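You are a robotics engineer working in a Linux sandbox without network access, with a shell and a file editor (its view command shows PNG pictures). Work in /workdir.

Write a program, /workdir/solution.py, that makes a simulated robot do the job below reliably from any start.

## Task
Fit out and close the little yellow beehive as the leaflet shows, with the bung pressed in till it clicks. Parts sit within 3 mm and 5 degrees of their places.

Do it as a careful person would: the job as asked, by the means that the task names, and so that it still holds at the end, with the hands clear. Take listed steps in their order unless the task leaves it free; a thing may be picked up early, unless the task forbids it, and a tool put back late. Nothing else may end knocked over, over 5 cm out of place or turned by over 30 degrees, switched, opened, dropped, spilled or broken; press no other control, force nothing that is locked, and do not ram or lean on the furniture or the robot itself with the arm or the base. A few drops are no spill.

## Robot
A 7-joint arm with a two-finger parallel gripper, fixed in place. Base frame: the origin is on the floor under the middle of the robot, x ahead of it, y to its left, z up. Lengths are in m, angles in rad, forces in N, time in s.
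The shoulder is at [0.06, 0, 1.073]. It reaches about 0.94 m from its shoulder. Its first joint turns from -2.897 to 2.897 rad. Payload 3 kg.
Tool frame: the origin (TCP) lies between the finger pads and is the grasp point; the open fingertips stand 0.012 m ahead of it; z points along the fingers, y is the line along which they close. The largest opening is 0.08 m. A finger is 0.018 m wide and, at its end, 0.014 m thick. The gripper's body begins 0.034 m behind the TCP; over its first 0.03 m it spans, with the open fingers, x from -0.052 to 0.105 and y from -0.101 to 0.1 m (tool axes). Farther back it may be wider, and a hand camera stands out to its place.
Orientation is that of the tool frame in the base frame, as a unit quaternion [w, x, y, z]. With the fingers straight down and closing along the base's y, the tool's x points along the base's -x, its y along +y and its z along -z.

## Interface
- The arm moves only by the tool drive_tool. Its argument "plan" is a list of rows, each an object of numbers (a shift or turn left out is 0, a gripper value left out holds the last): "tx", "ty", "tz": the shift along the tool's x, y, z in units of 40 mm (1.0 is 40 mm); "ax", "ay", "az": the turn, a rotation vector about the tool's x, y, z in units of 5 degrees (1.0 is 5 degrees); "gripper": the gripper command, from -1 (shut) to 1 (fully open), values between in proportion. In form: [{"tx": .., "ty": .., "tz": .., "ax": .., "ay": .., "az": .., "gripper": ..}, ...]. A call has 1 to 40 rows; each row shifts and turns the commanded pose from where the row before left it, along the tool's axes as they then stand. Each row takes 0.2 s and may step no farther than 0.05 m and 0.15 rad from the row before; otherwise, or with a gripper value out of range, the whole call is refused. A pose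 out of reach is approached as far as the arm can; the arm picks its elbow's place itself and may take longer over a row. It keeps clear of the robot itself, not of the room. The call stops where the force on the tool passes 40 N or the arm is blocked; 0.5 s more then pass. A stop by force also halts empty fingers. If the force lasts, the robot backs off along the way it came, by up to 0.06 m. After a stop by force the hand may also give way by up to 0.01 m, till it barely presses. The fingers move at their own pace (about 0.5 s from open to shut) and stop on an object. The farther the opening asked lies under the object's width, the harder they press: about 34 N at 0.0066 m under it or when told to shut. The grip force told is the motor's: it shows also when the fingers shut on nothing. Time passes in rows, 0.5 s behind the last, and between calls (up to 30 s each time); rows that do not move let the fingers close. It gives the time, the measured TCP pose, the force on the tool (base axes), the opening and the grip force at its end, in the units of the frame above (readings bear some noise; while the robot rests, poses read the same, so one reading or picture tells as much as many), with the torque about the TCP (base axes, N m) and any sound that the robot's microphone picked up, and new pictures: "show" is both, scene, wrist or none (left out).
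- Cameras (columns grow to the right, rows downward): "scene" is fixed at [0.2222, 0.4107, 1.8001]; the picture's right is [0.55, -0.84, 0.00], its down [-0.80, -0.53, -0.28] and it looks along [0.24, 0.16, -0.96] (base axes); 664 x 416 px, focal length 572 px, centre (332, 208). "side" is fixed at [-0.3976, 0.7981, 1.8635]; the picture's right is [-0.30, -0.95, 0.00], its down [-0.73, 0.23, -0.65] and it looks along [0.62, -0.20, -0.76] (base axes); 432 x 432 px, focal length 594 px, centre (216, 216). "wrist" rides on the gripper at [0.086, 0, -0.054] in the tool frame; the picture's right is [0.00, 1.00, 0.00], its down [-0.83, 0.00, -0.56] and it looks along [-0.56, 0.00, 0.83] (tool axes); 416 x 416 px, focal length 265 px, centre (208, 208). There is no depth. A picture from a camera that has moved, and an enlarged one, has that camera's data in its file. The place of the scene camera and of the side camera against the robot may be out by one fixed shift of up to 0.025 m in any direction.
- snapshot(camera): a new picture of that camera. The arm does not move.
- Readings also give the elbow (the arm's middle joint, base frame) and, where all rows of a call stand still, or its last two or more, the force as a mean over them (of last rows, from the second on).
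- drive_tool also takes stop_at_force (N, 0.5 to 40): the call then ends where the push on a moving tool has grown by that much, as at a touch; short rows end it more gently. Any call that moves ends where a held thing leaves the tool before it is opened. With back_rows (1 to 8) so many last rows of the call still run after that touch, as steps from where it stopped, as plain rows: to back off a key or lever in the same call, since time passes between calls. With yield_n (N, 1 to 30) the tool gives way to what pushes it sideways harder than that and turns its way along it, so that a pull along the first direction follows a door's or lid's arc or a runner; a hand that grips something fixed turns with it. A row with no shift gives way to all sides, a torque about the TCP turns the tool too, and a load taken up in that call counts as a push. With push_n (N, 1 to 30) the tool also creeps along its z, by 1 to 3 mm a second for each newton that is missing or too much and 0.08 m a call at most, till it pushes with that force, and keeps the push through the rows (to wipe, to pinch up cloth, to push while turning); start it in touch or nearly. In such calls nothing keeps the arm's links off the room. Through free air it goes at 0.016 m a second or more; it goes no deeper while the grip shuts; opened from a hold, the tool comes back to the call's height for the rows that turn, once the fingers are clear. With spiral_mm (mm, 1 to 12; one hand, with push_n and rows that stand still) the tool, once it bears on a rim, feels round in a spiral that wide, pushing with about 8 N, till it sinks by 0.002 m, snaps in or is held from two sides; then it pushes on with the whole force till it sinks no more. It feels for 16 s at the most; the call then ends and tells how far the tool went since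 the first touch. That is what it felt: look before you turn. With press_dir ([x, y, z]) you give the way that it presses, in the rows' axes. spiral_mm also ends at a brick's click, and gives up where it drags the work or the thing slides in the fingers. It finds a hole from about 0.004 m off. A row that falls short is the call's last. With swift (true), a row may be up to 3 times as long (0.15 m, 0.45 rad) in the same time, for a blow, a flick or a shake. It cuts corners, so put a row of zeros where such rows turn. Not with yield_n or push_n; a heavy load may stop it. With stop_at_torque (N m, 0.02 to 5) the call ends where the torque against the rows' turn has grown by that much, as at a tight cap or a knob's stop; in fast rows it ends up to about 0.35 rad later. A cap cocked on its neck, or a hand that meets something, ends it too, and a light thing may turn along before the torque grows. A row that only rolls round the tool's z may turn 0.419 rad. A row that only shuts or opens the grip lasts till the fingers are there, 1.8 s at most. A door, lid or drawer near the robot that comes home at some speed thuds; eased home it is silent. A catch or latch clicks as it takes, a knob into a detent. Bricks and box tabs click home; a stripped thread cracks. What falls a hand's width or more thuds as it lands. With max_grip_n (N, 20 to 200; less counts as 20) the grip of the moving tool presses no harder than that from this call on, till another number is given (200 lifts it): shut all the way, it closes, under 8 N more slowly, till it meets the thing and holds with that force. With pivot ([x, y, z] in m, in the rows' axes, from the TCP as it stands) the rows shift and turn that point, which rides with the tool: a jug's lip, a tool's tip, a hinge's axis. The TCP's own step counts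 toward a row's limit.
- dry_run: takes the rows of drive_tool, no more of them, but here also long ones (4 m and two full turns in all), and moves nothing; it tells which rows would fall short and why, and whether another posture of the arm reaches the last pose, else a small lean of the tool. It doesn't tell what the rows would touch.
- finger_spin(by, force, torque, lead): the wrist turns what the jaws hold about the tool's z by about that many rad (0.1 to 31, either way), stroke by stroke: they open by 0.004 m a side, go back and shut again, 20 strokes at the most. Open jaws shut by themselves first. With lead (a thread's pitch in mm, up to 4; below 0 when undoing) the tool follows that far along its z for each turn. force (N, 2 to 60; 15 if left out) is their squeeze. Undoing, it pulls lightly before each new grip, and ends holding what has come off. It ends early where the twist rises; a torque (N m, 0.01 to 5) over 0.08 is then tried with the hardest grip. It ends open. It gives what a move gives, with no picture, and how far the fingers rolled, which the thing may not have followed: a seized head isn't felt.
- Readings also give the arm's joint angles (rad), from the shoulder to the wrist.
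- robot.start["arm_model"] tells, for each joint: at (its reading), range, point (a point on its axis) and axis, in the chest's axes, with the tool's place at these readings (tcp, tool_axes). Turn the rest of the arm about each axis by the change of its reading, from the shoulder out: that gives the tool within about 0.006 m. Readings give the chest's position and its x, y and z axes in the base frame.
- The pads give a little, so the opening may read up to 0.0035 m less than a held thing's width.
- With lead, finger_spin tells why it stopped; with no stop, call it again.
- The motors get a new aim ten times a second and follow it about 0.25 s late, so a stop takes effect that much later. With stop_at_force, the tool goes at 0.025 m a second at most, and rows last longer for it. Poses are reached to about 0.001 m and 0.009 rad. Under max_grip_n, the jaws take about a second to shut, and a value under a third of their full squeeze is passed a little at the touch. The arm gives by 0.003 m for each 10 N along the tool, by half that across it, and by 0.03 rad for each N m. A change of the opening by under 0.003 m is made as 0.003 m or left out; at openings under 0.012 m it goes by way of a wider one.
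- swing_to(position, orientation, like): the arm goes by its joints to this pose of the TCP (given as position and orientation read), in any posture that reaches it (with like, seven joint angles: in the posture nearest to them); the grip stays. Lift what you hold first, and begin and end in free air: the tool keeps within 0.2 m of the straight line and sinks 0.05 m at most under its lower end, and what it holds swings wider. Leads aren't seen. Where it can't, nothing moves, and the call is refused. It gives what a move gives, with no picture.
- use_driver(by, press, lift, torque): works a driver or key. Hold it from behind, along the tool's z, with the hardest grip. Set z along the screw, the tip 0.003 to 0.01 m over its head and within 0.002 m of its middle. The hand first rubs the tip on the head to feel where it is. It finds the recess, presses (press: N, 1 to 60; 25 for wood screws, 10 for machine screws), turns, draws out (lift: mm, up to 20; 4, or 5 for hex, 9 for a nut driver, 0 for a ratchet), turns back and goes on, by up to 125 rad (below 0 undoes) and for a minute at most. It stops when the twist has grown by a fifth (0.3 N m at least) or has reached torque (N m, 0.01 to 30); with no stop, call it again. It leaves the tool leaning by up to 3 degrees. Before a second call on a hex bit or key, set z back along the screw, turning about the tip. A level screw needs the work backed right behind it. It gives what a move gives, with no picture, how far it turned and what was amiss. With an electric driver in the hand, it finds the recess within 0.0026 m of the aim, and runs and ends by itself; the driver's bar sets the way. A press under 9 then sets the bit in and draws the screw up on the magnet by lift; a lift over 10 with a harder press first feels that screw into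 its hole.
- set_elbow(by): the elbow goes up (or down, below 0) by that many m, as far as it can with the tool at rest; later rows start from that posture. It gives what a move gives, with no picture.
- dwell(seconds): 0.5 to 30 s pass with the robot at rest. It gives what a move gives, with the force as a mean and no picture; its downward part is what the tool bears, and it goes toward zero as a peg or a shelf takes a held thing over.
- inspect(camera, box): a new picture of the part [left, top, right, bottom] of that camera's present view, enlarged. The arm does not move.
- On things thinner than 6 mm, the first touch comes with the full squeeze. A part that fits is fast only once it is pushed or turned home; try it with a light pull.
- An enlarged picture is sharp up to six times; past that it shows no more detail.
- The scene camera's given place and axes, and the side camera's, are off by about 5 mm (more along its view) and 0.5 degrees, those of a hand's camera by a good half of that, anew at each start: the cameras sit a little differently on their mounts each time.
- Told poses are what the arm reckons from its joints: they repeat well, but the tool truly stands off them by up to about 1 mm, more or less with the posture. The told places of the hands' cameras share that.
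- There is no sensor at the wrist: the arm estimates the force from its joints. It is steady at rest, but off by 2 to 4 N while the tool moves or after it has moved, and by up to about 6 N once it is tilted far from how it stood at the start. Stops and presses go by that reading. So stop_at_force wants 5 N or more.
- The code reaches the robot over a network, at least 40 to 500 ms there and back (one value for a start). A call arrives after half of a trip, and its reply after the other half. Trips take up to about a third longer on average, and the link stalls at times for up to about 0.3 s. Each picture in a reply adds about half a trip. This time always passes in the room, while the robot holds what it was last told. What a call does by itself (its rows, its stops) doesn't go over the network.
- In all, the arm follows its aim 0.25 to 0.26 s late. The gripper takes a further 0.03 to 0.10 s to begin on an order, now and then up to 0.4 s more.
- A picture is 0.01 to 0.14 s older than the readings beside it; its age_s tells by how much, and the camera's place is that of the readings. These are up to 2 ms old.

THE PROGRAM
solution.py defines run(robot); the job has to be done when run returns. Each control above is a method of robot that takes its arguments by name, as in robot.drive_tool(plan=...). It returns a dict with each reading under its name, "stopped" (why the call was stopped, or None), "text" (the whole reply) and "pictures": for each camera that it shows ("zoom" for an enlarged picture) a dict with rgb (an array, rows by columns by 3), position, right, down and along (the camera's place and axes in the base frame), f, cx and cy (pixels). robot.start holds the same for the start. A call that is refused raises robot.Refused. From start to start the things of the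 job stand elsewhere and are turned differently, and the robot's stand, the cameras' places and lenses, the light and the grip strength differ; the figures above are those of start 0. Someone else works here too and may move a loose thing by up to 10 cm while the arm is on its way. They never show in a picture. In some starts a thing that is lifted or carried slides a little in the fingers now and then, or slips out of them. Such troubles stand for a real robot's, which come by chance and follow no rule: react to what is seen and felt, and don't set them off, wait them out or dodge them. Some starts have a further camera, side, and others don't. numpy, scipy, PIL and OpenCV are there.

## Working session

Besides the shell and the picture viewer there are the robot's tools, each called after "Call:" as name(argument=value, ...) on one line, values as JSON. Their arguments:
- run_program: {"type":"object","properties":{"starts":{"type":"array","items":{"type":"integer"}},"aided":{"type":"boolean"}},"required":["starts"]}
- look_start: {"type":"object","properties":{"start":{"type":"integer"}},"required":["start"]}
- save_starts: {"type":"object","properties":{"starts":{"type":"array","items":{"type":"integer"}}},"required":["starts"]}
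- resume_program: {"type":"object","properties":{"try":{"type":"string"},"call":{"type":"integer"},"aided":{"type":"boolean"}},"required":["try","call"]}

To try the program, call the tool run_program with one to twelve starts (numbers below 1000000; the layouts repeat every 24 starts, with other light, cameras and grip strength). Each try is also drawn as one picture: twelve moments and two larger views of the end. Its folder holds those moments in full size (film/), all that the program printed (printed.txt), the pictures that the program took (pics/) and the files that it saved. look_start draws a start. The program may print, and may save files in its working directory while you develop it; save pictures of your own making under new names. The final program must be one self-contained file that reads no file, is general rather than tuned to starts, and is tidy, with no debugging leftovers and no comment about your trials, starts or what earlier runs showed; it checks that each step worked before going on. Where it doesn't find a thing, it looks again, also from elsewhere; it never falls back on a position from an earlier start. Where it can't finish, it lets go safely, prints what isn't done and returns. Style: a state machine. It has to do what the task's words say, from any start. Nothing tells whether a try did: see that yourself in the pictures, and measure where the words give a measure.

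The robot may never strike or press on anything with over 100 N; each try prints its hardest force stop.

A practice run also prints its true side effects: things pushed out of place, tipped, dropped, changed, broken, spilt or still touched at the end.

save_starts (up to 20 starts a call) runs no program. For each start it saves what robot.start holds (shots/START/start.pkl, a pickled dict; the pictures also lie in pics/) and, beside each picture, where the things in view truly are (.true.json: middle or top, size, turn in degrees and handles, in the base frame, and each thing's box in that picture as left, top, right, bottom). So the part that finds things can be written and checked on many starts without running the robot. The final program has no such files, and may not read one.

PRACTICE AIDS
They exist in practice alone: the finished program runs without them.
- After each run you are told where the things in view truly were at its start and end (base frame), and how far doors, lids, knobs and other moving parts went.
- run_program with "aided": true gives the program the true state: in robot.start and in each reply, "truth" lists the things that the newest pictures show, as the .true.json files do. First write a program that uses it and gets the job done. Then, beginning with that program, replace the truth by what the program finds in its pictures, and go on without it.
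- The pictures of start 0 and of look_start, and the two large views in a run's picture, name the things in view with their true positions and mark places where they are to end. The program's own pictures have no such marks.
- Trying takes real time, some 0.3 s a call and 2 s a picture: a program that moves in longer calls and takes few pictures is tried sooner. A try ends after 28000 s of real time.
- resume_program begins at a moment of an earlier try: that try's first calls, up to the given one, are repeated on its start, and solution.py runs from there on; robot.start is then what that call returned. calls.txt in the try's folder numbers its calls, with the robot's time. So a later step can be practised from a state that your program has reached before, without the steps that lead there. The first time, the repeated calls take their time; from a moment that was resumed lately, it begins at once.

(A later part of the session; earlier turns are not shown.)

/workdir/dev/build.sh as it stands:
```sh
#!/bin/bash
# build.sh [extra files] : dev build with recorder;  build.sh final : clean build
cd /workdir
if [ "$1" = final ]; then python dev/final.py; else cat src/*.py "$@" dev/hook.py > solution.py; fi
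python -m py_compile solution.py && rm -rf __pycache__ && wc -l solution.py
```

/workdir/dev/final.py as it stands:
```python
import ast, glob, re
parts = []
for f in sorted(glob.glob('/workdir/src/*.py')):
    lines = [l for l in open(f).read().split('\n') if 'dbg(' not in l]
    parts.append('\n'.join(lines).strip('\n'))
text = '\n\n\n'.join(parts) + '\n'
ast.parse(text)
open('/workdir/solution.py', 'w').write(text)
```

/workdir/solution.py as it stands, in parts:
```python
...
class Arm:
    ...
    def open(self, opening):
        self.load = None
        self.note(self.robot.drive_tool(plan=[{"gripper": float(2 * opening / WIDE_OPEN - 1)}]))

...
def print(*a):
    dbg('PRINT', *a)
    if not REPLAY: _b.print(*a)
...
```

```bash
cd /workdir/src; cat 30_vision.py
```

```text
# ----------------------------------------------------------------------------
# Seeing: colour finds a thing roughly, its edges give the exact pose
# ----------------------------------------------------------------------------

# For each colour, the mix of red, green and blue in which it stands out from the table.
COLOURS = {"yellow": (0, 1, -1), "pale": (0, 0.6, 0), "tan": (0, 1, 0), "white": (0, 0, 0.5),
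           "blue": (-1, 0, 0.8), "red": (1, -1.4, 0)}

# How freely a fit may shift and turn a thing (standard deviations).
MM_DEG = np.array([MM] * 3 + [DEG] * 3)
ON_TABLE = MM_DEG * [5, 5, 0.5, 0.1, 0.1, 5]
ANYWHERE = MM_DEG * [30, 30, 30, 1, 1, 5]
BENEATH = MM_DEG * [5, 5, 1.5, 0.15, 0.15, 3]
IN_FINGERS = MM_DEG * [0.4, 0.3, 0.8, 0.7, 0.4, 0.3]

GAMMA = 2.2     # a blurred edge keeps its place only in linear light


def sample(image, pixels):
    count, channels = pixels.size // 2, image.shape[2:]
    sheet = np.resize(np.float32(pixels - 0.5), (count // 500 + 1, 500, 2))
    values = cv2.remap(image, sheet, None, cv2.INTER_LINEAR, borderMode=cv2.BORDER_REPLICATE)
    return values.reshape(-1, *channels)[:count].reshape(pixels.shape[:-1] + channels)


class View:
    """One picture with its camera. `cover` lists (pose, boxes) of what is known to block the view."""

    def __init__(self, picture, mount=np.eye(4), cover=()):
        axes = np.array([picture["right"], picture["down"], picture["along"]], float).T
        self.told = pose(Rotation.from_matrix(axes).as_matrix(), picture["position"])
        self.camera = self.told @ mount
        self.f = picture["f"]
        self.centre = np.array([picture["cx"], picture["cy"]])
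        self.light = cv2.GaussianBlur(np.asarray(picture["rgb"], np.float32) ** GAMMA, (0, 0), 0.8)
        self.image = self.light ** (1 / GAMMA)
        self.size = np.array(self.image.shape[1::-1])
        self.cover = list(cover)
        gx, gy = (cv2.Sobel(self.image, cv2.CV_32F, *order) / 8 for order in ((1, 0), (0, 1)))
        xx, yy, xy = (gx * gx).sum(2), (gy * gy).sum(2), (gx * gy).sum(2)
        slope = np.sqrt(xx + yy)
        self.grain = 1.0 + 1.5 * np.percentile(slope, 40)
        crest = slope > 0.75 * cv2.dilate(slope, np.ones((3, 3)))
        strength = crest * slope ** 2 / (slope ** 2 + (2 * self.grain) ** 2)
        self.edges = np.dstack([xx - yy, 2 * xy]) * (strength / (slope ** 2 + 1e-6))[..., None]

    @property
    def eye(self):
        return self.camera[:3, 3]

    def project(self, points):
        local = apply(inverse(self.camera), points)
        return self.centre + self.f * local[..., :2] / np.maximum(local[..., 2:], 1e-3)

    def shows(self, points, others=()):
        """Which points lie in the picture with nothing known before them."""
        pixels = self.project(points)
        seen = ((pixels > 4) & (pixels < self.size - 4)).all(1)
        for T, boxes in [*self.cover, *others]:
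            if seen.any():
                back = inverse(T)
                seen[seen] = ~hidden(apply(back, points[seen]), apply(back, self.eye), boxes)
        return seen


class Outline:
    """The edges of a shape at a pose as one view should show them."""

    def __init__(self, shape, T, view, others=()):
        points = apply(T, shape.points)
        pixels = view.project(points)
        directions = shape.tangents @ T[:3, :3].T
        along = (view.project(points + MM * directions) - pixels) / MM
        scale = view.f / np.linalg.norm(points - view.eye, axis=1)
        length = np.linalg.norm(along, axis=1)
        keep = view.shows(points, [(T, shape.boxes), *others]) & (length > 0.1 * scale)
        self.solid = T, shape.boxes
        on_top = (shape.faces @ T[2, :3]).max(1) > 0.55
        self.view, self.on_top, self.directions = view, on_top[keep], directions[keep]
        self.points, self.pixels, self.scale = points[keep], pixels[keep], scale[keep]
        self.tangents = along[keep] / length[keep, None]
        self.normals = self.tangents[:, ::-1] * [-1, 1]
        self.share_seen = keep[on_top].mean()

    def telling(self):
        """How much the top edges would move in the picture if the shape stood higher (0 to 1)."""
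        moved = ((self.view.project(self.points + [0, 0, MM]) - self.pixels) * self.normals).sum(1) / (MM * self.scale)
        return self.share_seen * np.abs(moved[self.on_top]).mean() if self.on_top.any() else 0.0

    def measure(self, reach):
        """How far (pixels) the picture's edge lies from each point, within `reach` (m), and its weight."""
        width = np.clip(reach * self.scale, 2.0, 30.0)[:, None]
        steps = np.arange(-np.ceil(width.max()) - 1.5, np.ceil(width.max()) + 1.6, 0.5)
        line = self.pixels[:, None] + steps[None, :, None] * self.normals[:, None]
        profile = sum(sample(self.view.light, line + k * self.tangents[:, None]) for k in (-2, 0, 2)) / 3
        slope, contrast = (np.linalg.norm(p[:, 4:] - p[:, :-4], axis=2) / 2 for p in (profile, profile ** (1 / GAMMA)))
        before, here, after = slope[:, :-2], slope[:, 1:-1], slope[:, 2:]
        contrast, steps = contrast[:, 1:-1], steps[3:-3]
        peaks = (here > before) & (here >= after) & (np.abs(steps) <= width) & (contrast > self.view.grain)
        merit = peaks * np.sqrt(contrast) * np.exp(-(steps / width) ** 2)
        best = np.arange(len(merit)), merit.argmax(1)
        curve = np.minimum(before[best] - 2 * here[best] + after[best], -1e-6)
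        miss = steps[best[1]] + np.clip(0.25 * (before[best] - after[best]) / curve, -0.25, 0.25)
        return miss, peaks[best] * np.minimum(contrast[best] / (4 * self.view.grain), 1)

    def equations(self, reach, axes):
        """Weighted linear equations for a small motion of the points in the frame `axes`."""
        miss, weight = self.measure(reach)
        doubt = np.maximum(0.25 * reach * self.scale, 0.5)
        weight = np.sqrt(weight / (1 + (miss / doubt) ** 2) ** 2) / doubt * 0.25
        local = apply(inverse(self.view.camera), self.points)
        inward = -(self.normals * local[:, :2]).sum(1) / local[:, 2]
        pull = np.c_[self.normals, inward] * (self.view.f / local[:, 2:]) @ self.view.camera[:3, :3].T
        pull = pull @ axes[:3, :3]
        return np.c_[pull, np.cross(apply(inverse(axes), self.points), pull)] * weight[:, None], miss * weight

    def hits(self, within):
        """How clearly (0 to 1) the picture shows an edge this close to each point."""
        miss, weight = self.measure(1.3 * within)
        return (np.abs(miss) < np.maximum(within * self.scale, 0.9)) * np.minimum(2 * weight, 1)

    def outermost(self):
        """Which points stand against the background."""
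        back, rays = inverse(self.solid[0]), self.points - self.view.eye
        aside = np.cross(self.directions, rays)
        aside *= 0.7 * MM / np.linalg.norm(aside, axis=1, keepdims=True)
        left, right = (hidden(apply(back, self.view.eye + 3 * (rays + s * aside)), apply(back, self.view.eye), self.solid[1])
                       for s in (-1, 1))
        return ~(left & right)

    def doubled(self):
        """Which points have another of the shape's edges right on top of their own in the picture."""
        apart = (self.pixels[None] - self.pixels[:, None]) / self.scale[:, None, None]
        across, along = (np.abs(apart @ axis[..., None])[..., 0] for axis in (self.normals, self.tangents))
        other = np.linalg.norm(np.cross(self.points[None] - self.points[:, None], self.directions[:, None]), axis=2) > 3 * MM
        return (other & (across < 0.5 * MM) & (along < 2 * MM) & (np.abs(self.tangents @ self.tangents.T) > 0.95)).any(1)


def middle_axes(shape, T):
    return upright(apply(T, shape.middle), yaw_of(T))


def fit(shape, T, views, spread, reach=2 * MM, axes=None, others=()):
    """Pull the shape's edges onto the pictures'; `spread` says how freely it moves in `axes`."""
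    axes = middle_axes(shape, T) if axes is None else axes
    start, change = T, np.zeros(6)
    for width in np.maximum(reach * np.array([1, 1, 0.7, 0.5, 0.35, 0.25, 0.25]), 0.5 * MM):
        normal, pull = np.diag(1 / spread ** 2), -change / spread ** 2
        for view in views:
            outline = Outline(shape, T, view, others)
            if len(outline.points):
                rows, miss = outline.equations(width, axes)
                normal, pull = normal + rows.T @ rows, pull + rows.T @ miss
        change = change + np.linalg.solve(normal, pull)
        T = nudged(start, axes, change)
    return T


def support(shape, T, views, others=(), within=0.6 * MM):
    """The share of the shape's top edges that the views show where they should be."""
    outlines = [Outline(shape, T, view, others) for view in views]
    shown = sum(o.share_seen * o.hits(within)[o.on_top].mean() for o in outlines if o.on_top.sum() >= 12)
    return float(shown / max(sum(o.share_seen for o in outlines), 0.15))


def support_aloft(shape, T, views, others=(), within=0.4 * MM, least=20):
    """The same for a part in the air, of which all edges count, and most those against the background.

    If fewer than `least` of their points can be seen, the rest count as missing.
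    """
    outlines = [o for o in (Outline(shape, T, view, others) for view in views) if len(o.points)]
    trust = [np.where(o.outermost(), 1, 0.4) * np.where(o.doubled(), 0.4, 1) for o in outlines]
    return float(sum(t @ o.hits(within) for t, o in zip(trust, outlines)) / max(sum(t.sum() for t in trust), least))


def scan(shape, T, view, spans, axes=None, others=(), keep=3):
    """The best few poses on a grid round T; `spans` gives (half range, step) for each of six motions, or None."""
    axes = middle_axes(shape, T) if axes is None else axes
    outline = Outline(shape, T, view, others)
    if len(outline.points) < 12:
        return []
    pick = np.unique(np.linspace(0, len(outline.points) - 1, 160).astype(int))
    ranges = [np.arange(-round(s[0] / s[1]), round(s[0] / s[1]) + 1) * s[1] if s else np.zeros(1) for s in spans]
    coarse = max(s[1] for s in spans[:3] if s) * np.median(outline.scale)
    edges = cv2.GaussianBlur(view.edges, (0, 0), max(0.45 * coarse, 0.7))
    shifts = np.array(list(itertools.product(*ranges[:3])))
    turns = np.array(list(itertools.product(*ranges[3:])))
    ends = [apply(inverse(axes), outline.points[pick] + k * outline.directions[pick]) for k in (0, MM)]
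    scores = []
    for angles in turns:
        points, ahead = (apply(axes @ turn(*angles), end) for end in ends)
        along = view.project(ahead) - view.project(points)
        double = 2 * np.arctan2(along[:, 1], along[:, 0])
        pixels = view.project(points[None] + (shifts @ axes[:3, :3].T)[:, None])
        found = sample(edges, pixels) * ((pixels > 0) & (pixels < view.size)).all(2, keepdims=True)
        agree = -(found[..., 0] * np.cos(double) + found[..., 1] * np.sin(double))
        scores.append(np.maximum(agree, 0) @ np.where(outline.on_top[pick], 1.0, 0.5))
    scores = np.array(scores).reshape([len(r) for r in ranges[3:] + ranges[:3]])
    peaks = np.argwhere(scores == ndimage.maximum_filter(scores, 3, mode="nearest"))
    peaks = peaks[np.argsort(-scores[tuple(peaks.T)])[:keep]]
    return [nudged(T, axes, np.array([r[i] for r, i in zip(ranges, np.roll(peak, 3))])) for peak in peaks]


def track(shape, T, views, spans, spread=ON_TABLE, axes=None, others=(), hints=()):
    """The best pose near T or the hints, and its support: by a scan, then by a finer one round the best of that."""
    view = max(views, key=lambda v: Outline(shape, T, v, others).share_seen * np.sqrt(v.f))
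    best = T, 0.0
    for keep in (3, 2):
        reach = max(s[1] for s in spans[:3] if s)
        for guess in [*hints, *scan(shape, best[0], view, spans, axes, others, keep)]:
            P = fit(shape, guess, views, spread, reach, axes, others)
            best = max(best, (P, support(shape, P, views, others)), key=second)
        if not 0.3 < best[1] < 0.9:
            break
        spans, hints = [s and (1.5 * s[1], s[1] / 2) for s in spans], ()
    return best


def track_held(shape, T, views, tool, others):
    """The pose of a part in the fingers near T, and its support.

    It has most likely stayed, or slid straight down, at the most till its top is at the fingertips.
    """
    axes, best, merit = plumb(tool), (T, 0.0), -1.0
    depth = np.clip((shape.corners(T)[:, 2].max() - lowest(tool, fingers(0))) / MM, 10, 22)
    middle = nudged(T, axes, [0, 0, (depth / 2 - 2) * MM, 0, 0, 0])
    for ranges in (None, (2, 0, depth / 2 + 4, 0, 0, 0), (9, 0, depth / 2 + 4, 0, 12, 0)):
        for guess in [P for view in views for P in scan(shape, middle, view, spans_for(shape, ranges, MM), axes, others)
                      ] if ranges else [T]:
            P = fit(shape, guess, views, IN_FINGERS, 1.2 * MM, axes, others)
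            backing = support_aloft(shape, P, views, others)
            doubt = 0.05 * np.linalg.norm(offset(P @ inverse(T) @ axes, axes) / MM_DEG / [1.5, 1.5, 6, 3, 1.5, 3])
            if backing - doubt > merit:
                best, merit = (P, backing), backing - doubt
        if merit > 0.85:
            break
    return best


def spans_for(shape, ranges, step=2 * MM):
    """Search spans from six half ranges in mm and degrees; turns are stepped to suit the shape's size."""
    steps = [step] * 3 + [1.3 * step / shape.radius] * 3
    spans = [(half, size) if half else None for half, size in zip(MM_DEG * ranges, steps)]
    return spans if shape.symmetry <= 2 else spans[:5] + [None]


def face_masks(outline, yaw, cell, half):
    """Weights for the means over a face and over a band round it."""
    grid = np.arange(-half, half + 1) * cell / MM
    x = grid[:, None] * np.cos(yaw) + grid[None] * np.sin(yaw)
    y = grid[None] * np.cos(yaw) - grid[:, None] * np.sin(yaw)
    if np.isscalar(outline):
        depth = np.hypot(x, y) - outline
    else:
        depth = np.min([np.max([x0 - x, x - x1, y0 - y, y - y1], axis=0) for x0, x1, y0, y1 in outline], axis=0)
    inside = np.clip(0.5 - depth * MM / cell, 0, 1)
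    band = (depth > 2) & (depth < 11)
    return np.float32(inside / inside.sum()), np.float32(band / band.sum())


def spot(shape, view, floor, middle, radius, others=(), keep=4):
    """Likely upright poses of the shape on the level `floor` within `radius` of `middle`, with scores."""
    colour, height, outline = shape.face
    cell = (3.5 if shape.radius > 0.08 else 2.5) * MM
    half = int(np.ceil((shape.radius + 12 * MM) / cell))
    count = fft.next_fast_len(2 * (int(radius / cell) + half), real=True)
    line = (np.arange(count) - count // 2) * cell
    x, y = np.meshgrid(middle[0] + line, middle[1] + line, indexing="ij")
    points = np.dstack([x, y, np.full_like(x, floor + height * MM)])
    coarse = points[1::3, 1::3]
    seen = view.shows(coarse.reshape(-1, 3), others).reshape(coarse.shape[:2])
    seen = cv2.resize(np.float32(seen), (count, count), interpolation=cv2.INTER_NEAREST) > 0
    if not seen.any():
        return []
    tone = sample(np.maximum(view.image @ np.float32(COLOURS[colour]), 0), view.project(points))
    tone = (tone - np.median(tone[seen])) * seen
    plain, squared = fft.rfft2(tone), fft.rfft2(tone ** 2)
    yaws = [0.0] if np.isscalar(outline) else np.arange(0, np.pi, min(10 * DEG, 8 * MM / shape.radius))
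    best, best_yaw = np.full(x.shape, -np.inf), np.zeros(x.shape)
    for yaw in yaws:
        inside, band = (fft.rfft2(mask, x.shape).conj() for mask in face_masks(outline, yaw, cell, half))
        a, b, power = (fft.irfft2(s, x.shape) for s in (plain * inside, plain * band, squared * (inside + band) / 2))
        score = (a - b) / 2 / np.sqrt(np.maximum(power - (a + b) ** 2 / 4, 0) + 8 ** 2)
        best_yaw[score > best] = yaw
        best = np.maximum(best, score)
    best, best_yaw = (np.roll(image, (half, half), (0, 1)) for image in (best, best_yaw))
    best[np.hypot(x - middle[0], y - middle[1]) > radius] = 0
    peaks = np.argwhere((best == ndimage.maximum_filter(best, 11)) & (best > 0.25))
    peaks = peaks[np.argsort(-best[tuple(peaks.T)])[:keep]]
    return [(upright((x[i, j], y[i, j], floor), best_yaw[i, j]), float(best[i, j])) for i, j in peaks]


def spot_leaflet(views, hive):
    """The pose behind the hive where a leaning sheet's outline best parts white from its ground, or None."""
    half_width, _, height = LEAFLET.high
    rim = np.array([(x * half_width, 0, 0, 0, 0, -1) for x in np.linspace(-1, 1, 15)]
                   + [(s * half_width, 0, z * height, s, 0, 0) for s in (-1, 1) for z in np.linspace(0.05, 0.95, 12)])
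    places = apply(hive, list(itertools.product(np.arange(-0.2, 0.2, 0.005), np.arange(0.07, 0.35, 0.005), [0])))
    best, best_pose = 12.0, None
    for yaw in np.arange(-16, 17, 2) * DEG:
        R, score = turn(z=yaw_of(hive) + yaw) @ LEAFLET_LEAN, 0
        for view in views:
            tone = view.image @ np.float32([-0.6, 0, 1])
            inner, outer = (view.project(places[:, None] + apply(R, rim[:, :3] + s * 6 * MM * rim[:, 3:]))
                            for s in (-1, 1))
            shown = ((inner > 0) & (inner < view.size) & (outer > 0) & (outer < view.size)).all(2)
            score = score + (shown * np.clip((sample(tone, inner) - sample(tone, outer)) / 25, -1, 1)).sum(1)
        if score.max() > best:
            best, best_pose = score.max(), shift(*places[score.argmax()]) @ R
    return best_pose


def spot_hive(view, floors, middle, radius):
    """The hive's pose and its support, on a table of unknown height."""
    guesses = [guess for floor in floors for guess in spot(HIVE, view, floor, middle, radius, keep=1)]
    if not guesses:
        return None, 0.0
    T = max(guesses, key=lambda guess: guess[1])[0]
    spans = spans_for(HIVE, (15, 15, 15, 0, 0, 5), 3 * MM)
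    return max((track(HIVE, T @ turn(z=flip), [view], spans, ANYWHERE) for flip in (0, np.pi)), key=lambda r: r[1])


def calibrate(sightings):
    """The hive's pose and the hand camera's true seat from (view, hive pose) pairs taken from several sides."""
    rim = shift(z=HIVE.high[2])
    first = upright(apply(sightings[0][1], rim[:3, 3]), yaw_of(sightings[0][1]))
    spread = np.r_[MM_DEG * [20, 20, 20, 0.05, 0.05, 5], MM_DEG * [2.5, 2.5, 2.5, 0.3, 0.3, 0.3]]
    noise = MM_DEG * [0.3, 0.3, 0.4, 0.1, 0.1, 0.05]

    def unpack(x):
        return nudged(first, first, (x * spread)[:6]), nudged(np.eye(4), np.eye(4), (x * spread)[6:])

    def misses(x):
        top, mount = unpack(x)
        return np.concatenate([x] + [offset(view.told @ mount @ inverse(view.camera) @ T @ rim, top) / noise
                                     for view, T in sightings])

    top, mount = unpack(least_squares(misses, np.zeros(12), loss="soft_l1", f_scale=2).x)
    return top @ inverse(rim), mount
```

```bash
cd /workdir/src; cat 35_lost.py
```

```text
# ----------------------------------------------------------------------------
# A lost part: it lies where the pictures have changed, in any posture
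# ----------------------------------------------------------------------------

TUMBLED = MM_DEG * [10, 10, 10, 15, 15, 15]
ARM_PLAY = MM_DEG * [0.7, 0.7, 0.7, 0.1, 0.1, 0.1]     # by how much views from different sides may disagree
QUARTER_TURNS = Rotation.create_group("O").as_matrix()


class Backdrop:
    """How far away the known things are in each pixel of a view."""

    def __init__(self, view, solids):
        self.view = view
        pixels = np.indices(view.size[::-1])[::-1].transpose(1, 2, 0) + 0.5
        rays = np.dstack([(pixels - view.centre) / view.f, np.ones(pixels.shape[:2])]) @ view.camera[:3, :3].T
        self.rays = rays / np.linalg.norm(rays, axis=2, keepdims=True)
        self.depth = np.float32(np.minimum([cast(view.eye, row, [*solids, *view.cover]) for row in self.rays], 3))

    def locate(self, points):
        """The points' pixels, and whether they lie in the picture with nothing known before them."""
        pixels = self.view.project(points)
        inside = ((pixels > 2) & (pixels < self.view.size - 2)).all(-1)
        return pixels, inside & (sample(self.depth, pixels) > np.linalg.norm(points - self.view.eye, axis=-1) - 6 * MM)


class Traces(Backdrop):
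    """Two views from one place as evidence, pixel by pixel, for (up to 1) or against (below 0) the lost part."""

    def __init__(self, before, after, solids, former):
        super().__init__(after, solids)
        old, new = sample(before.image, before.project(after.eye + self.rays * self.depth[..., None])), after.image
        near = np.ones((3, 3), np.uint8)
        change = np.linalg.norm(new - np.clip(new, cv2.erode(old, near), cv2.dilate(old, near)), axis=2)
        changed = 1 - np.exp(-(change / (5 + 2 * np.percentile(change, 70))) ** 2)
        dimming = (new * old).sum(2) / ((old * old).sum(2) + 1)
        shadow = (dimming < 1) * np.exp(-(np.linalg.norm(new - dimming[..., None] * old, axis=2) / 9) ** 2)
        was_there = cast(after.eye, self.rays, [former]) < self.depth
        evidence = np.where(was_there, 0.25 * (1 - changed), changed * (1.4 - 0.9 * shadow) - 0.4)
        self.evidence = cv2.GaussianBlur(np.float32(evidence), (0, 0), 1.2)

    def at(self, points):
        pixels, seen = self.locate(points)
        return seen * sample(self.evidence, pixels)


class Marks(Backdrop):
    """The edges in a close view that no known thing accounts for, sorted by the way they run."""

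    WAYS, SHARPNESS = 12, (9.0, 6.0, 4.0, 2.5, 1.6)

    def __init__(self, view, bench):
        super().__init__(view, bench.solids(exact=True))
        known = np.zeros(view.size[::-1], np.uint8)
        for thing in bench.things:
            if thing.pose is not None and thing is not bench.leaflet:
                outline = Outline(thing.shape, thing.pose, view, bench.around(thing, exact=True))
                half = outline.tangents * outline.scale[:, None] * 2 * MM
                cv2.polylines(known, np.int32(np.stack([outline.pixels - half, outline.pixels + half], 1)), False, 1, 2)
        marked = (np.linalg.norm(view.edges, axis=2) > 0.35) & (known == 0)
        way = np.arctan2(view.edges[..., 1], view.edges[..., 0]) / 2 + np.pi / 2
        runs = np.dstack([np.cos(way), np.sin(way)]) @ view.camera[:3, :2].T
        self.marked, self.planes = marked, np.cross(self.rays, runs)
        gaps = [cv2.distanceTransform(np.uint8(~marked | (np.abs(wrap(way - k * np.pi / self.WAYS, np.pi)) > 13 * DEG)),
                                      cv2.DIST_L2, 3) for k in range(self.WAYS)]
        hits = [[np.exp(-(np.minimum(gap, 99) / width) ** 2) for gap in gaps] for width in self.SHARPNESS]
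        self.evidence = np.float16([[hit - cv2.blur(hit, (70, 70)) - 0.1 for hit in level] for level in hits])

    def at(self, points, directions, level):
        """How much better than by chance a mark runs in each direction at each point."""
        pixels, seen = self.locate(points)
        along = self.view.project(points + MM * directions) - pixels
        way = np.round(np.arctan2(along[..., 1], along[..., 0]) * self.WAYS / np.pi).astype(int) % self.WAYS
        return seen * self.evidence[(level, way, *self.cells(pixels))]

    def cells(self, pixels):
        return tuple(np.moveaxis(np.clip(pixels, 0, self.view.size - 1).astype(int), -1, 0)[::-1])

    def crossings(self, other, middle, radius):
        """Points and directions of the edges near `middle` that would explain a mark in this view and one in the other."""
        way = middle - self.view.eye
        near = np.argwhere(self.marked & (np.linalg.norm(np.cross(self.rays, way), axis=2) < radius))
        near = tuple(near[::len(near) // 1500 + 1].T)
        depths = np.linalg.norm(way) + np.arange(-radius, radius, MM)
        points = self.view.eye + self.rays[near][:, None] * depths[:, None]
        pixels, seen = other.locate(points)
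        directions = np.cross(self.planes[near][:, None], other.planes[other.cells(pixels)])
        length = np.linalg.norm(directions, axis=2)
        keep = seen & other.marked[other.cells(pixels)] & (length > 0.25)
        return np.c_[points[keep], directions[keep] / length[keep, None]]


class Hunt:
    """The search for the pose in which a shape covers the traces, rests on what is known and fits the marks.

    Poses are handled in batches: rotations, and the places of the shape's middle.
    """

    CELL, SPAN = 2 * MM, 0.6

    def __init__(self, shape, traces, bench, expected, seed=1):
        self.shape, self.traces, self.bench = shape, traces, bench
        self.random = np.random.default_rng(seed)
        points, areas = shape.skin()
        self.points = np.vstack([points, shape.hull.reshape(-1, 3)]) - shape.middle
        self.areas = np.vstack([areas, 0 * shape.hull.reshape(-1, 3)]) * 4 / np.linalg.norm(areas, axis=1).sum()
        self.some_edges = self.random.permutation(len(shape.points))[:130]
        self.corner = bench.table.pose[:2, 3] - self.SPAN
        line = np.arange(self.CELL / 2, 2 * self.SPAN, self.CELL)
        sky = np.dstack([*np.meshgrid(self.corner[0] + line, self.corner[1] + line), np.full((len(line),) * 2, 3.0)])
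        solids = [solid for solid in bench.solids(exact=True) if solid[1] is not LEAFLET.hull]
        ground = np.float32([3 - cast(row, np.array([0, 0, -1.0]), solids) for row in sky])
        self.low, self.high = (morph(ground, np.ones((3, 3))) for morph in (cv2.erode, cv2.dilate))
        spots = np.array([spot for spot in sky[::4, ::4].reshape(-1, 3) if bench.on_table(spot[None], -0.1)])
        self.places = np.array([spots * [1, 1, 0] + [0, 0, bench.floor + z] for z in np.arange(0.005, 0.16, 0.01)])
        self.expected = expected + [max((raised(T, -fall) for fall in np.arange(0, 0.2, 3 * MM)), key=self.rate)
                                    for T in expected]
        self.seats = expected

    def merit(self, rotations, middles):
        points = self.points @ rotations.transpose(0, 2, 1) + middles[:, None]
        areas = self.areas @ rotations.transpose(0, 2, 1)
        covered = 0
        for traces in self.traces:
            rays = traces.view.eye - points
            facing = np.maximum((areas * rays).sum(2), 0) / np.linalg.norm(rays, axis=2)
            covered = covered + (facing * traces.at(points)).sum(1) / len(self.traces)
        cells = (points[..., :2] - self.corner) / self.CELL
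        sunk = np.clip((sample(self.low, cells) - points[..., 2] - 2 * MM) / (8 * MM), 0, 1).mean(1)
        afloat = np.maximum((points[..., 2] - sample(self.high, cells)).min(1) - 5 * MM, 0)
        buried = np.maximum(self.bench.floor - 3 * MM - points[..., 2].min(1), 0)
        return covered - 2 * sunk - afloat / 0.05 - buried / 0.02

    def likeness(self, rotations, middles, marks, level):
        """How well the edges that face each view lie on its marks."""
        shape, turned = self.shape, rotations.transpose(0, 2, 1)
        points = (shape.points[self.some_edges] - shape.middle) @ turned + middles[:, None]
        directions, total = shape.tangents[self.some_edges] @ turned, 0
        for mark in marks:
            rays = (mark.view.eye - points) @ rotations
            facing = (rays[:, :, None] * shape.faces[self.some_edges]).sum(3).max(2) > 0
            total = total + (facing * mark.at(points, directions, level)).mean(1) / len(marks)
        return total

    def batch(self, poses):
        return np.array(poses)[:, :3, :3], np.array([apply(T, self.shape.middle) for T in poses])

    def rate(self, T):
        return self.merit(*self.batch([T]))[0]

    def evolve(self, rotations, middles, reach, marks=(), trust=1.0):
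        """The best pose and its score after some rounds of keeping the best ones and shaking them less and less.

        `trust` says how much the traces count beside the marks.
        """
        for count in range(10):
            scores = self.merit(rotations, middles)
            if marks:
                scores = 0.3 * np.minimum(scores, trust * scores) + 2 * self.likeness(rotations, middles, marks, count // 2)
            best = np.repeat(np.argsort(-scores)[:len(middles) // 12], 12)
            shakes = self.random.normal(size=(len(best), 6)) * reach * 0.75 ** count
            shakes[::12] = 0
            middles = middles[best] + shakes[:, :3] * (0.1 * self.shape.radius + 2 * MM)
            rotations = Rotation.from_rotvec(shakes[:, 3:] * 15 * DEG).as_matrix() @ rotations[best]
        return pose(rotations[0], middles[0]) @ shift(*-self.shape.middle), scores.max()

    def round_about(self, T, reach, count, marks=()):
        """The same, starting from poses scattered round T."""
        shakes = self.random.normal(size=(count, 6)) * reach * self.random.random((count, 1))
        return self.evolve(Rotation.from_rotvec(shakes[:, 3:] * 20 * DEG).as_matrix() @ T[:3, :3],
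                           apply(T, self.shape.middle) + shakes[:, :3] * (0.2 * self.shape.radius + 4 * MM), reach / 2, marks)

    def along_marks(self, middle, marks, count=4800):
        """The same, several times over, starting from poses with an edge of the shape on one that the views agree on."""
        shape, pairs = self.shape, itertools.permutations(marks, 2)
        edges = np.vstack([np.zeros((0, 6))] + [a.crossings(b, middle, 1.5 * shape.radius) for a, b in pairs])
        stretches = edges[:, None, :3] + edges[:, None, 3:] * np.linspace(-0.15, 0.15, 5)[:, None] * shape.radius
        agreed = sum(np.sqrt(np.maximum(mark.at(stretches, edges[:, None, 3:], -2).mean(1), 0)) for mark in marks)
        edges = edges[np.argsort(-agreed)[:6000]]
        room = np.min([distance(edges[:, :3], *solid) for solid in self.bench.solids(exact=True)], axis=0)
        edges = edges[room > 3.5 * MM][:300]
        for _ in range(8 if len(edges) else 0):
            found, own = self.random.choice(edges, count), self.random.integers(len(shape.points), size=count)
            found[:, 3:] *= self.random.choice([-1, 1], (count, 1))
            rotations = self.rolled(found[:, 3:]) @ self.rolled(shape.tangents[own]).transpose(0, 2, 1)
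            middles = found[:, :3] - np.einsum("nij,nj->ni", rotations, shape.points[own] - shape.middle)
            best = np.argsort(-self.likeness(rotations, middles, marks, 1))[:count // 6]
            yield self.evolve(rotations[best], middles[best], 0.6, marks, 0.3)

    def rolled(self, directions):
        """Rotations that take x to these directions, each with a roll of its own."""
        sides = np.cross(directions, self.random.normal(size=directions.shape))
        sides /= np.linalg.norm(sides, axis=1, keepdims=True)
        return np.dstack([directions, sides, np.cross(directions, sides)])

    def turned(self, T):
        """The shape in all its quarter turns about its middle at T."""
        return self.distinct([T @ pose(R, self.shape.middle - R @ self.shape.middle) for R in QUARTER_TURNS])

    def distinct(self, poses):
        kept = []
        for T in poses:
            if all(strayed(self.shape, nearest_turn(self.shape.alike(T), P), P) > 0.2 * self.shape.radius for P in kept):
                kept.append(T)
        return kept

    def rule_out(self, point):
        self.expected = [T for T in self.expected if np.linalg.norm(apply(T, self.shape.middle) - point) > self.shape.radius]
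        for traces in self.traces:
            radius = self.shape.radius * traces.view.f / np.linalg.norm(point - traces.view.eye)
            cv2.circle(traces.evidence, traces.view.project(point).astype(int).tolist(), int(radius), -0.4, -1)

    def guesses(self, hints, count=3600):
        """Likely poses at the hinted place or else the likeliest one, the best first."""
        chance = np.prod([np.maximum(traces.at(self.places), -0.01) + 0.011 for traces in self.traces], axis=0).ravel()
        found = [self.round_about(T, 1, 240) for T in self.expected]
        for level in (False, True):
            rotations = Rotation.from_quat(self.random.normal(size=(count, 4)) * ([0, 0, 1, 1] if level else 1)).as_matrix()
            found.append(self.evolve(rotations @ QUARTER_TURNS[self.random.integers(24, size=count)],
                                     self.random.choice(self.places.reshape(-1, 3), count, p=chance / chance.sum()), 1.3))
        found += [self.round_about(T, 1, 120) for T in self.turned(max(found, key=second)[0])]
        poses = hints + self.distinct([T for T, _ in sorted(found, key=second, reverse=True)])[:8] + self.expected
        middles = self.batch(poses)[1]
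        return [T for T, middle in zip(poses, middles) if np.linalg.norm(middle - middles[0]) < self.shape.radius + 0.02]

    def squared(self, T):
        """The pose turned about the shape's middle till a side of it is level."""
        up = T[2, :3] * (np.abs(T[2, :3]) == np.abs(T[2, :3]).max())
        return nudged(T, shift(*apply(T, self.shape.middle)), [0, 0, 0, *np.cross(T[:3, :3] @ unit(up), (0, 0, 1))])

    def doubt(self, T):
        """What speaks against a pose whatever the pictures show."""
        if any(strayed(self.shape, nearest_turn(self.shape.alike(T), P), P) < 6 * MM for P in self.seats):
            return -0.15
        overlap = -Obstacles(self.bench.solids(exact=True)).clearance(T, self.shape.hull)
        return np.clip(overlap / (10 * MM) - 0.15, 0, 0.4) + 0.1 * (lean_of(T) > 110 * DEG)

    def settle(self, guesses, views):
        """The pose near the guesses that close views bear out best, with its support."""
        shape, others = self.shape, self.bench.around(exact=True)
        marks = [Marks(view, self.bench) for view in views]
        found = [self.round_about(T, 1, 360, marks) for T in guesses + self.turned(guesses[0])]
        found += self.along_marks(apply(guesses[0], shape.middle), marks)
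        found += [self.round_about(T, 0.7, 240, marks) for T in self.turned(max(found, key=second)[0])]
        poses = self.distinct([T for T, _ in sorted(found, key=second, reverse=True)])[:6]
        results = []
        for T, spread in [(T, TUMBLED) for T in poses] + [(self.squared(T), ANYWHERE) for T in poses + guesses]:
            T = fit(shape, fit(shape, T, views, spread, 3 * MM, others=others), views, spread, 1.5 * MM, others=others)
            backing = support_aloft(shape, T, views, others, 0.7 * MM, 0.08 * len(shape.points) * len(views))
            likeness = self.likeness(*self.batch([T]), marks, -1)[0]
            results.append((backing + likeness + 0.3 * self.rate(T) - self.doubt(T), T, backing))
            dbg('   cand', results[-1][0], backing, likeness, self.rate(T), self.doubt(T), np.round(apply(T, shape.middle), 3), round(lean_of(T) / DEG))
        _, T, backing = max(results, key=first)
        singly = [support_aloft(shape, fit(shape, T, [view], ARM_PLAY, 1.5 * MM, others=others), [view], others, 0.7 * MM,
                                0.08 * len(shape.points)) for view in views]
        dbg('   singly', backing, singly)
        return T, max(backing, np.mean(singly) - 0.05)
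```

```bash
cd /workdir; cp -r src src_bak9; dev/build.sh final; awk 'length>120 {print FILENAME": "FNR": "length}' solution.py | wc -l; awk 'length>125 {print FNR": "length}' solution.py | wc -l; cat > dev/unused.py <<'E'
import ast,re,collections
s=open('/workdir/solution.py').read(); t=ast.parse(s)
loads=collections.Counter()
for n in ast.walk(t):
    if isinstance(n,ast.Name) and isinstance(n.ctx,ast.Load): loads[n.id]+=1
    if isinstance(n,ast.Attribute) and isinstance(n.ctx,ast.Load): loads[n.attr]+=1
    if isinstance(n,ast.Constant) and isinstance(n.value,str): loads[n.value]+=1
for n in ast.walk(t):
    if isinstance(n,(ast.FunctionDef,ast.ClassDef)) and not loads[n.name] and not n.name.startswith('__'): print('def',n.name)
    if isinstance(n,ast.Attribute) and isinstance(n.ctx,ast.Store) and not loads[n.attr]: print('attr',n.attr)
    if isinstance(n,ast.alias) and not loads[n.asname or n.name]: print('import',n.name)
    if isinstance(n,ast.Name) and isinstance(n.ctx,ast.Store) and not loads[n.id] and n.id!='_': print('name',n.id,n.lineno)
    if isinstance(n,ast.FunctionDef):
        L={m.id for m in ast.walk(n) if isinstance(m,ast.Name) and isinstance(m.ctx,ast.Load)}
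        S={m.id for m in ast.walk(n) if isinstance(m,ast.Name) and isinstance(m.ctx,ast.Store)}|{a.arg for a in n.args.args}
        for v in S-L-{'_','self'}: print('local',n.name,v)
        top={m.name for m in t.body if isinstance(m,(ast.FunctionDef,ast.ClassDef))}
        if S&top: print('shadow',n.name,S&top)
E
python dev/unused.py
```

```text
2362 solution.py
35
3
shadow calibrate {'first'}
shadow __init__ {'spot'}
shadow view_pose {'distance'}
shadow pusher {'spot'}
name FINGER_HALF_WIDTH 933
```

```bash
cd /workdir/src; for f in *.py; do awk -v f=$f 'length>120 && !/dbg\(/ {print f":"FNR":"$0}' $f; done
```

```text
20_shapes.py:14:    def __init__(self, spans, face=None, rings=(), hull=None, blind=(), step=3.0, least=1, symmetry=2, reversible=False):
20_shapes.py:47:            areas.append(np.tile((2 * side - 1) * axes[along] * size.prod() / size[along] / len(shares), (len(shares), 1)))
20_shapes.py:110:                 hull=[(*wall, 0, 100) for wall in rim] + [(x - 45, x + 45, -96, -60, 0, 16), (-97, 97, -48, 48, 0, 10)],
20_shapes.py:128:EXCLUDER = Shape([(-2.25, 2.25, -50.8, 50.8, 0, 88)], ("white", 88, [(-2, 2, -51, 51)]), step=5.0, least=14, reversible=True)
20_shapes.py:133:FRAME = Shape([(-8.1, 8.1, -54.9, 54.9, 76, 83.9), (-5.9, 5.9, -43.8, 43.8, 0, 76)], ("pale", 84, [(-8, 8, -55, 55)]), least=14)
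20_shapes.py:143:             ("white", 36, [(-120, 120, -71, 71)]), hull=[(-120.5, 120.5, -71.5, 71.5, 0, 37), (-50, 50, -10, 10, 37, 57)])
30_vision.py:127:        left, right = (hidden(apply(back, self.view.eye + 3 * (rays + s * aside)), apply(back, self.view.eye), self.solid[1])
30_vision.py:135:        other = np.linalg.norm(np.cross(self.points[None] - self.points[:, None], self.directions[:, None]), axis=2) > 3 * MM
30_vision.py:136:        return (other & (across < 0.5 * MM) & (along < 2 * MM) & (np.abs(self.tangents @ self.tangents.T) > 0.95)).any(1)
35_lost.py:82:        """Points and directions of the edges near `middle` that would explain a mark in this view and one in the other."""
35_lost.py:161:                scores = 0.3 * np.minimum(scores, trust * scores) + 2 * self.likeness(rotations, middles, marks, count // 2)
35_lost.py:173:                           apply(T, self.shape.middle) + shakes[:, :3] * (0.2 * self.shape.radius + 4 * MM), reach / 2, marks)
35_lost.py:176:        """The same, several times over, starting from poses with an edge of the shape on one that the views agree on."""
35_lost.py:205:            if all(strayed(self.shape, nearest_turn(self.shape.alike(T), P), P) > 0.2 * self.shape.radius for P in kept):
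35_lost.py:210:        self.expected = [T for T in self.expected if np.linalg.norm(apply(T, self.shape.middle) - point) > self.shape.radius]
35_lost.py:220:            rotations = Rotation.from_quat(self.random.normal(size=(count, 4)) * ([0, 0, 1, 1] if level else 1)).as_matrix()
35_lost.py:222:                                     self.random.choice(self.places.reshape(-1, 3), count, p=chance / chance.sum()), 1.3))
35_lost.py:226:        return [T for T, middle in zip(poses, middles) if np.linalg.norm(middle - middles[0]) < self.shape.radius + 0.02]
35_lost.py:256:        singly = [support_aloft(shape, fit(shape, T, [view], ARM_PLAY, 1.5 * MM, others=others), [view], others, 0.7 * MM,
40_arm.py:202:        like = least_squares(lambda joints: np.r_[10 * offset(self.reach.tool_at(joints), here), joints[2]], self.joints).x
40_arm.py:205:            self.note(self.robot.swing_to(position=self.aim[:3, 3].tolist(), orientation=[w, x, y, z], like=like.tolist()))
50_bench.py:81:        return (apply(inverse(self.table.pose), points)[:, :2] @ self.extent[:, :2].T + self.extent[:, 2]).max() < -margin
50_bench.py:95:            for guess, score in spot(shape, view, self.floor if root is thing else was[2, 3], middle, radius, others, 3):
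50_bench.py:215:        """Poses of the tool from which a part at T and its base are seen well, the best first, each from another side."""
50_bench.py:225:                cost = 0.1 * (spin + self.strain(tool, WIDE_OPEN, obstacles)) - outline.share_seen - 2 * outline.telling()
60_steps.py:79:        return nudged(goal, seat, offset(nearest_turn(under.shape.alike(under.pose), seat), seat) * [0.4, 0.4, 0, 0, 0, 0.5])
60_steps.py:113:        [(0, 0, 22)], 90 + skew, 50 * np.cos(skew * DEG) + 23 * np.sin(abs(skew) * DEG), (15,), 20, handicap=abs(skew) / 20)]
60_steps.py:165:            cost, tool, spin = min(((bench.strain(tool, grip.wide, obstacles, LIFT) + 0.2 * abs(wrap(yaw_of(tool) - bearing)),
60_steps.py:238:        for place, yaw in itertools.product(places, range(0, 180, 30) if abs(posture[2, 2]) > 0.5 else range(0, 360, 45)):
60_steps.py:248:        for base, x, side in itertools.product((bench.rack, bench.hive), (0, -12, 12, -24, 24, -36, 36, -48, 48, -60, 60),
60_steps.py:294:        """(cost, first pose, last pose) of the shut fingers for pushing the part that far; None if they have no room."""
60_steps.py:325:            directions = [d for d in directions if beside.clearance(shift(*d * length) @ T, shape.hull) > least - length / 5
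60_steps.py:342:            steps.append(self.set_down(thing, pose(thing.pose[:3, :3], apply(board.pose, (0, 0, BOARD.high[2]))), board))
70_machine.py:421:        points = np.vstack([shape.corners(T, 25 * MM)] + ([] if base is bench.table else [base.shape.corners(base.pose)]))
70_machine.py:433:        """Whether the part is on its seat if this is its pose. After each try to set it right, a little less is asked."""
```

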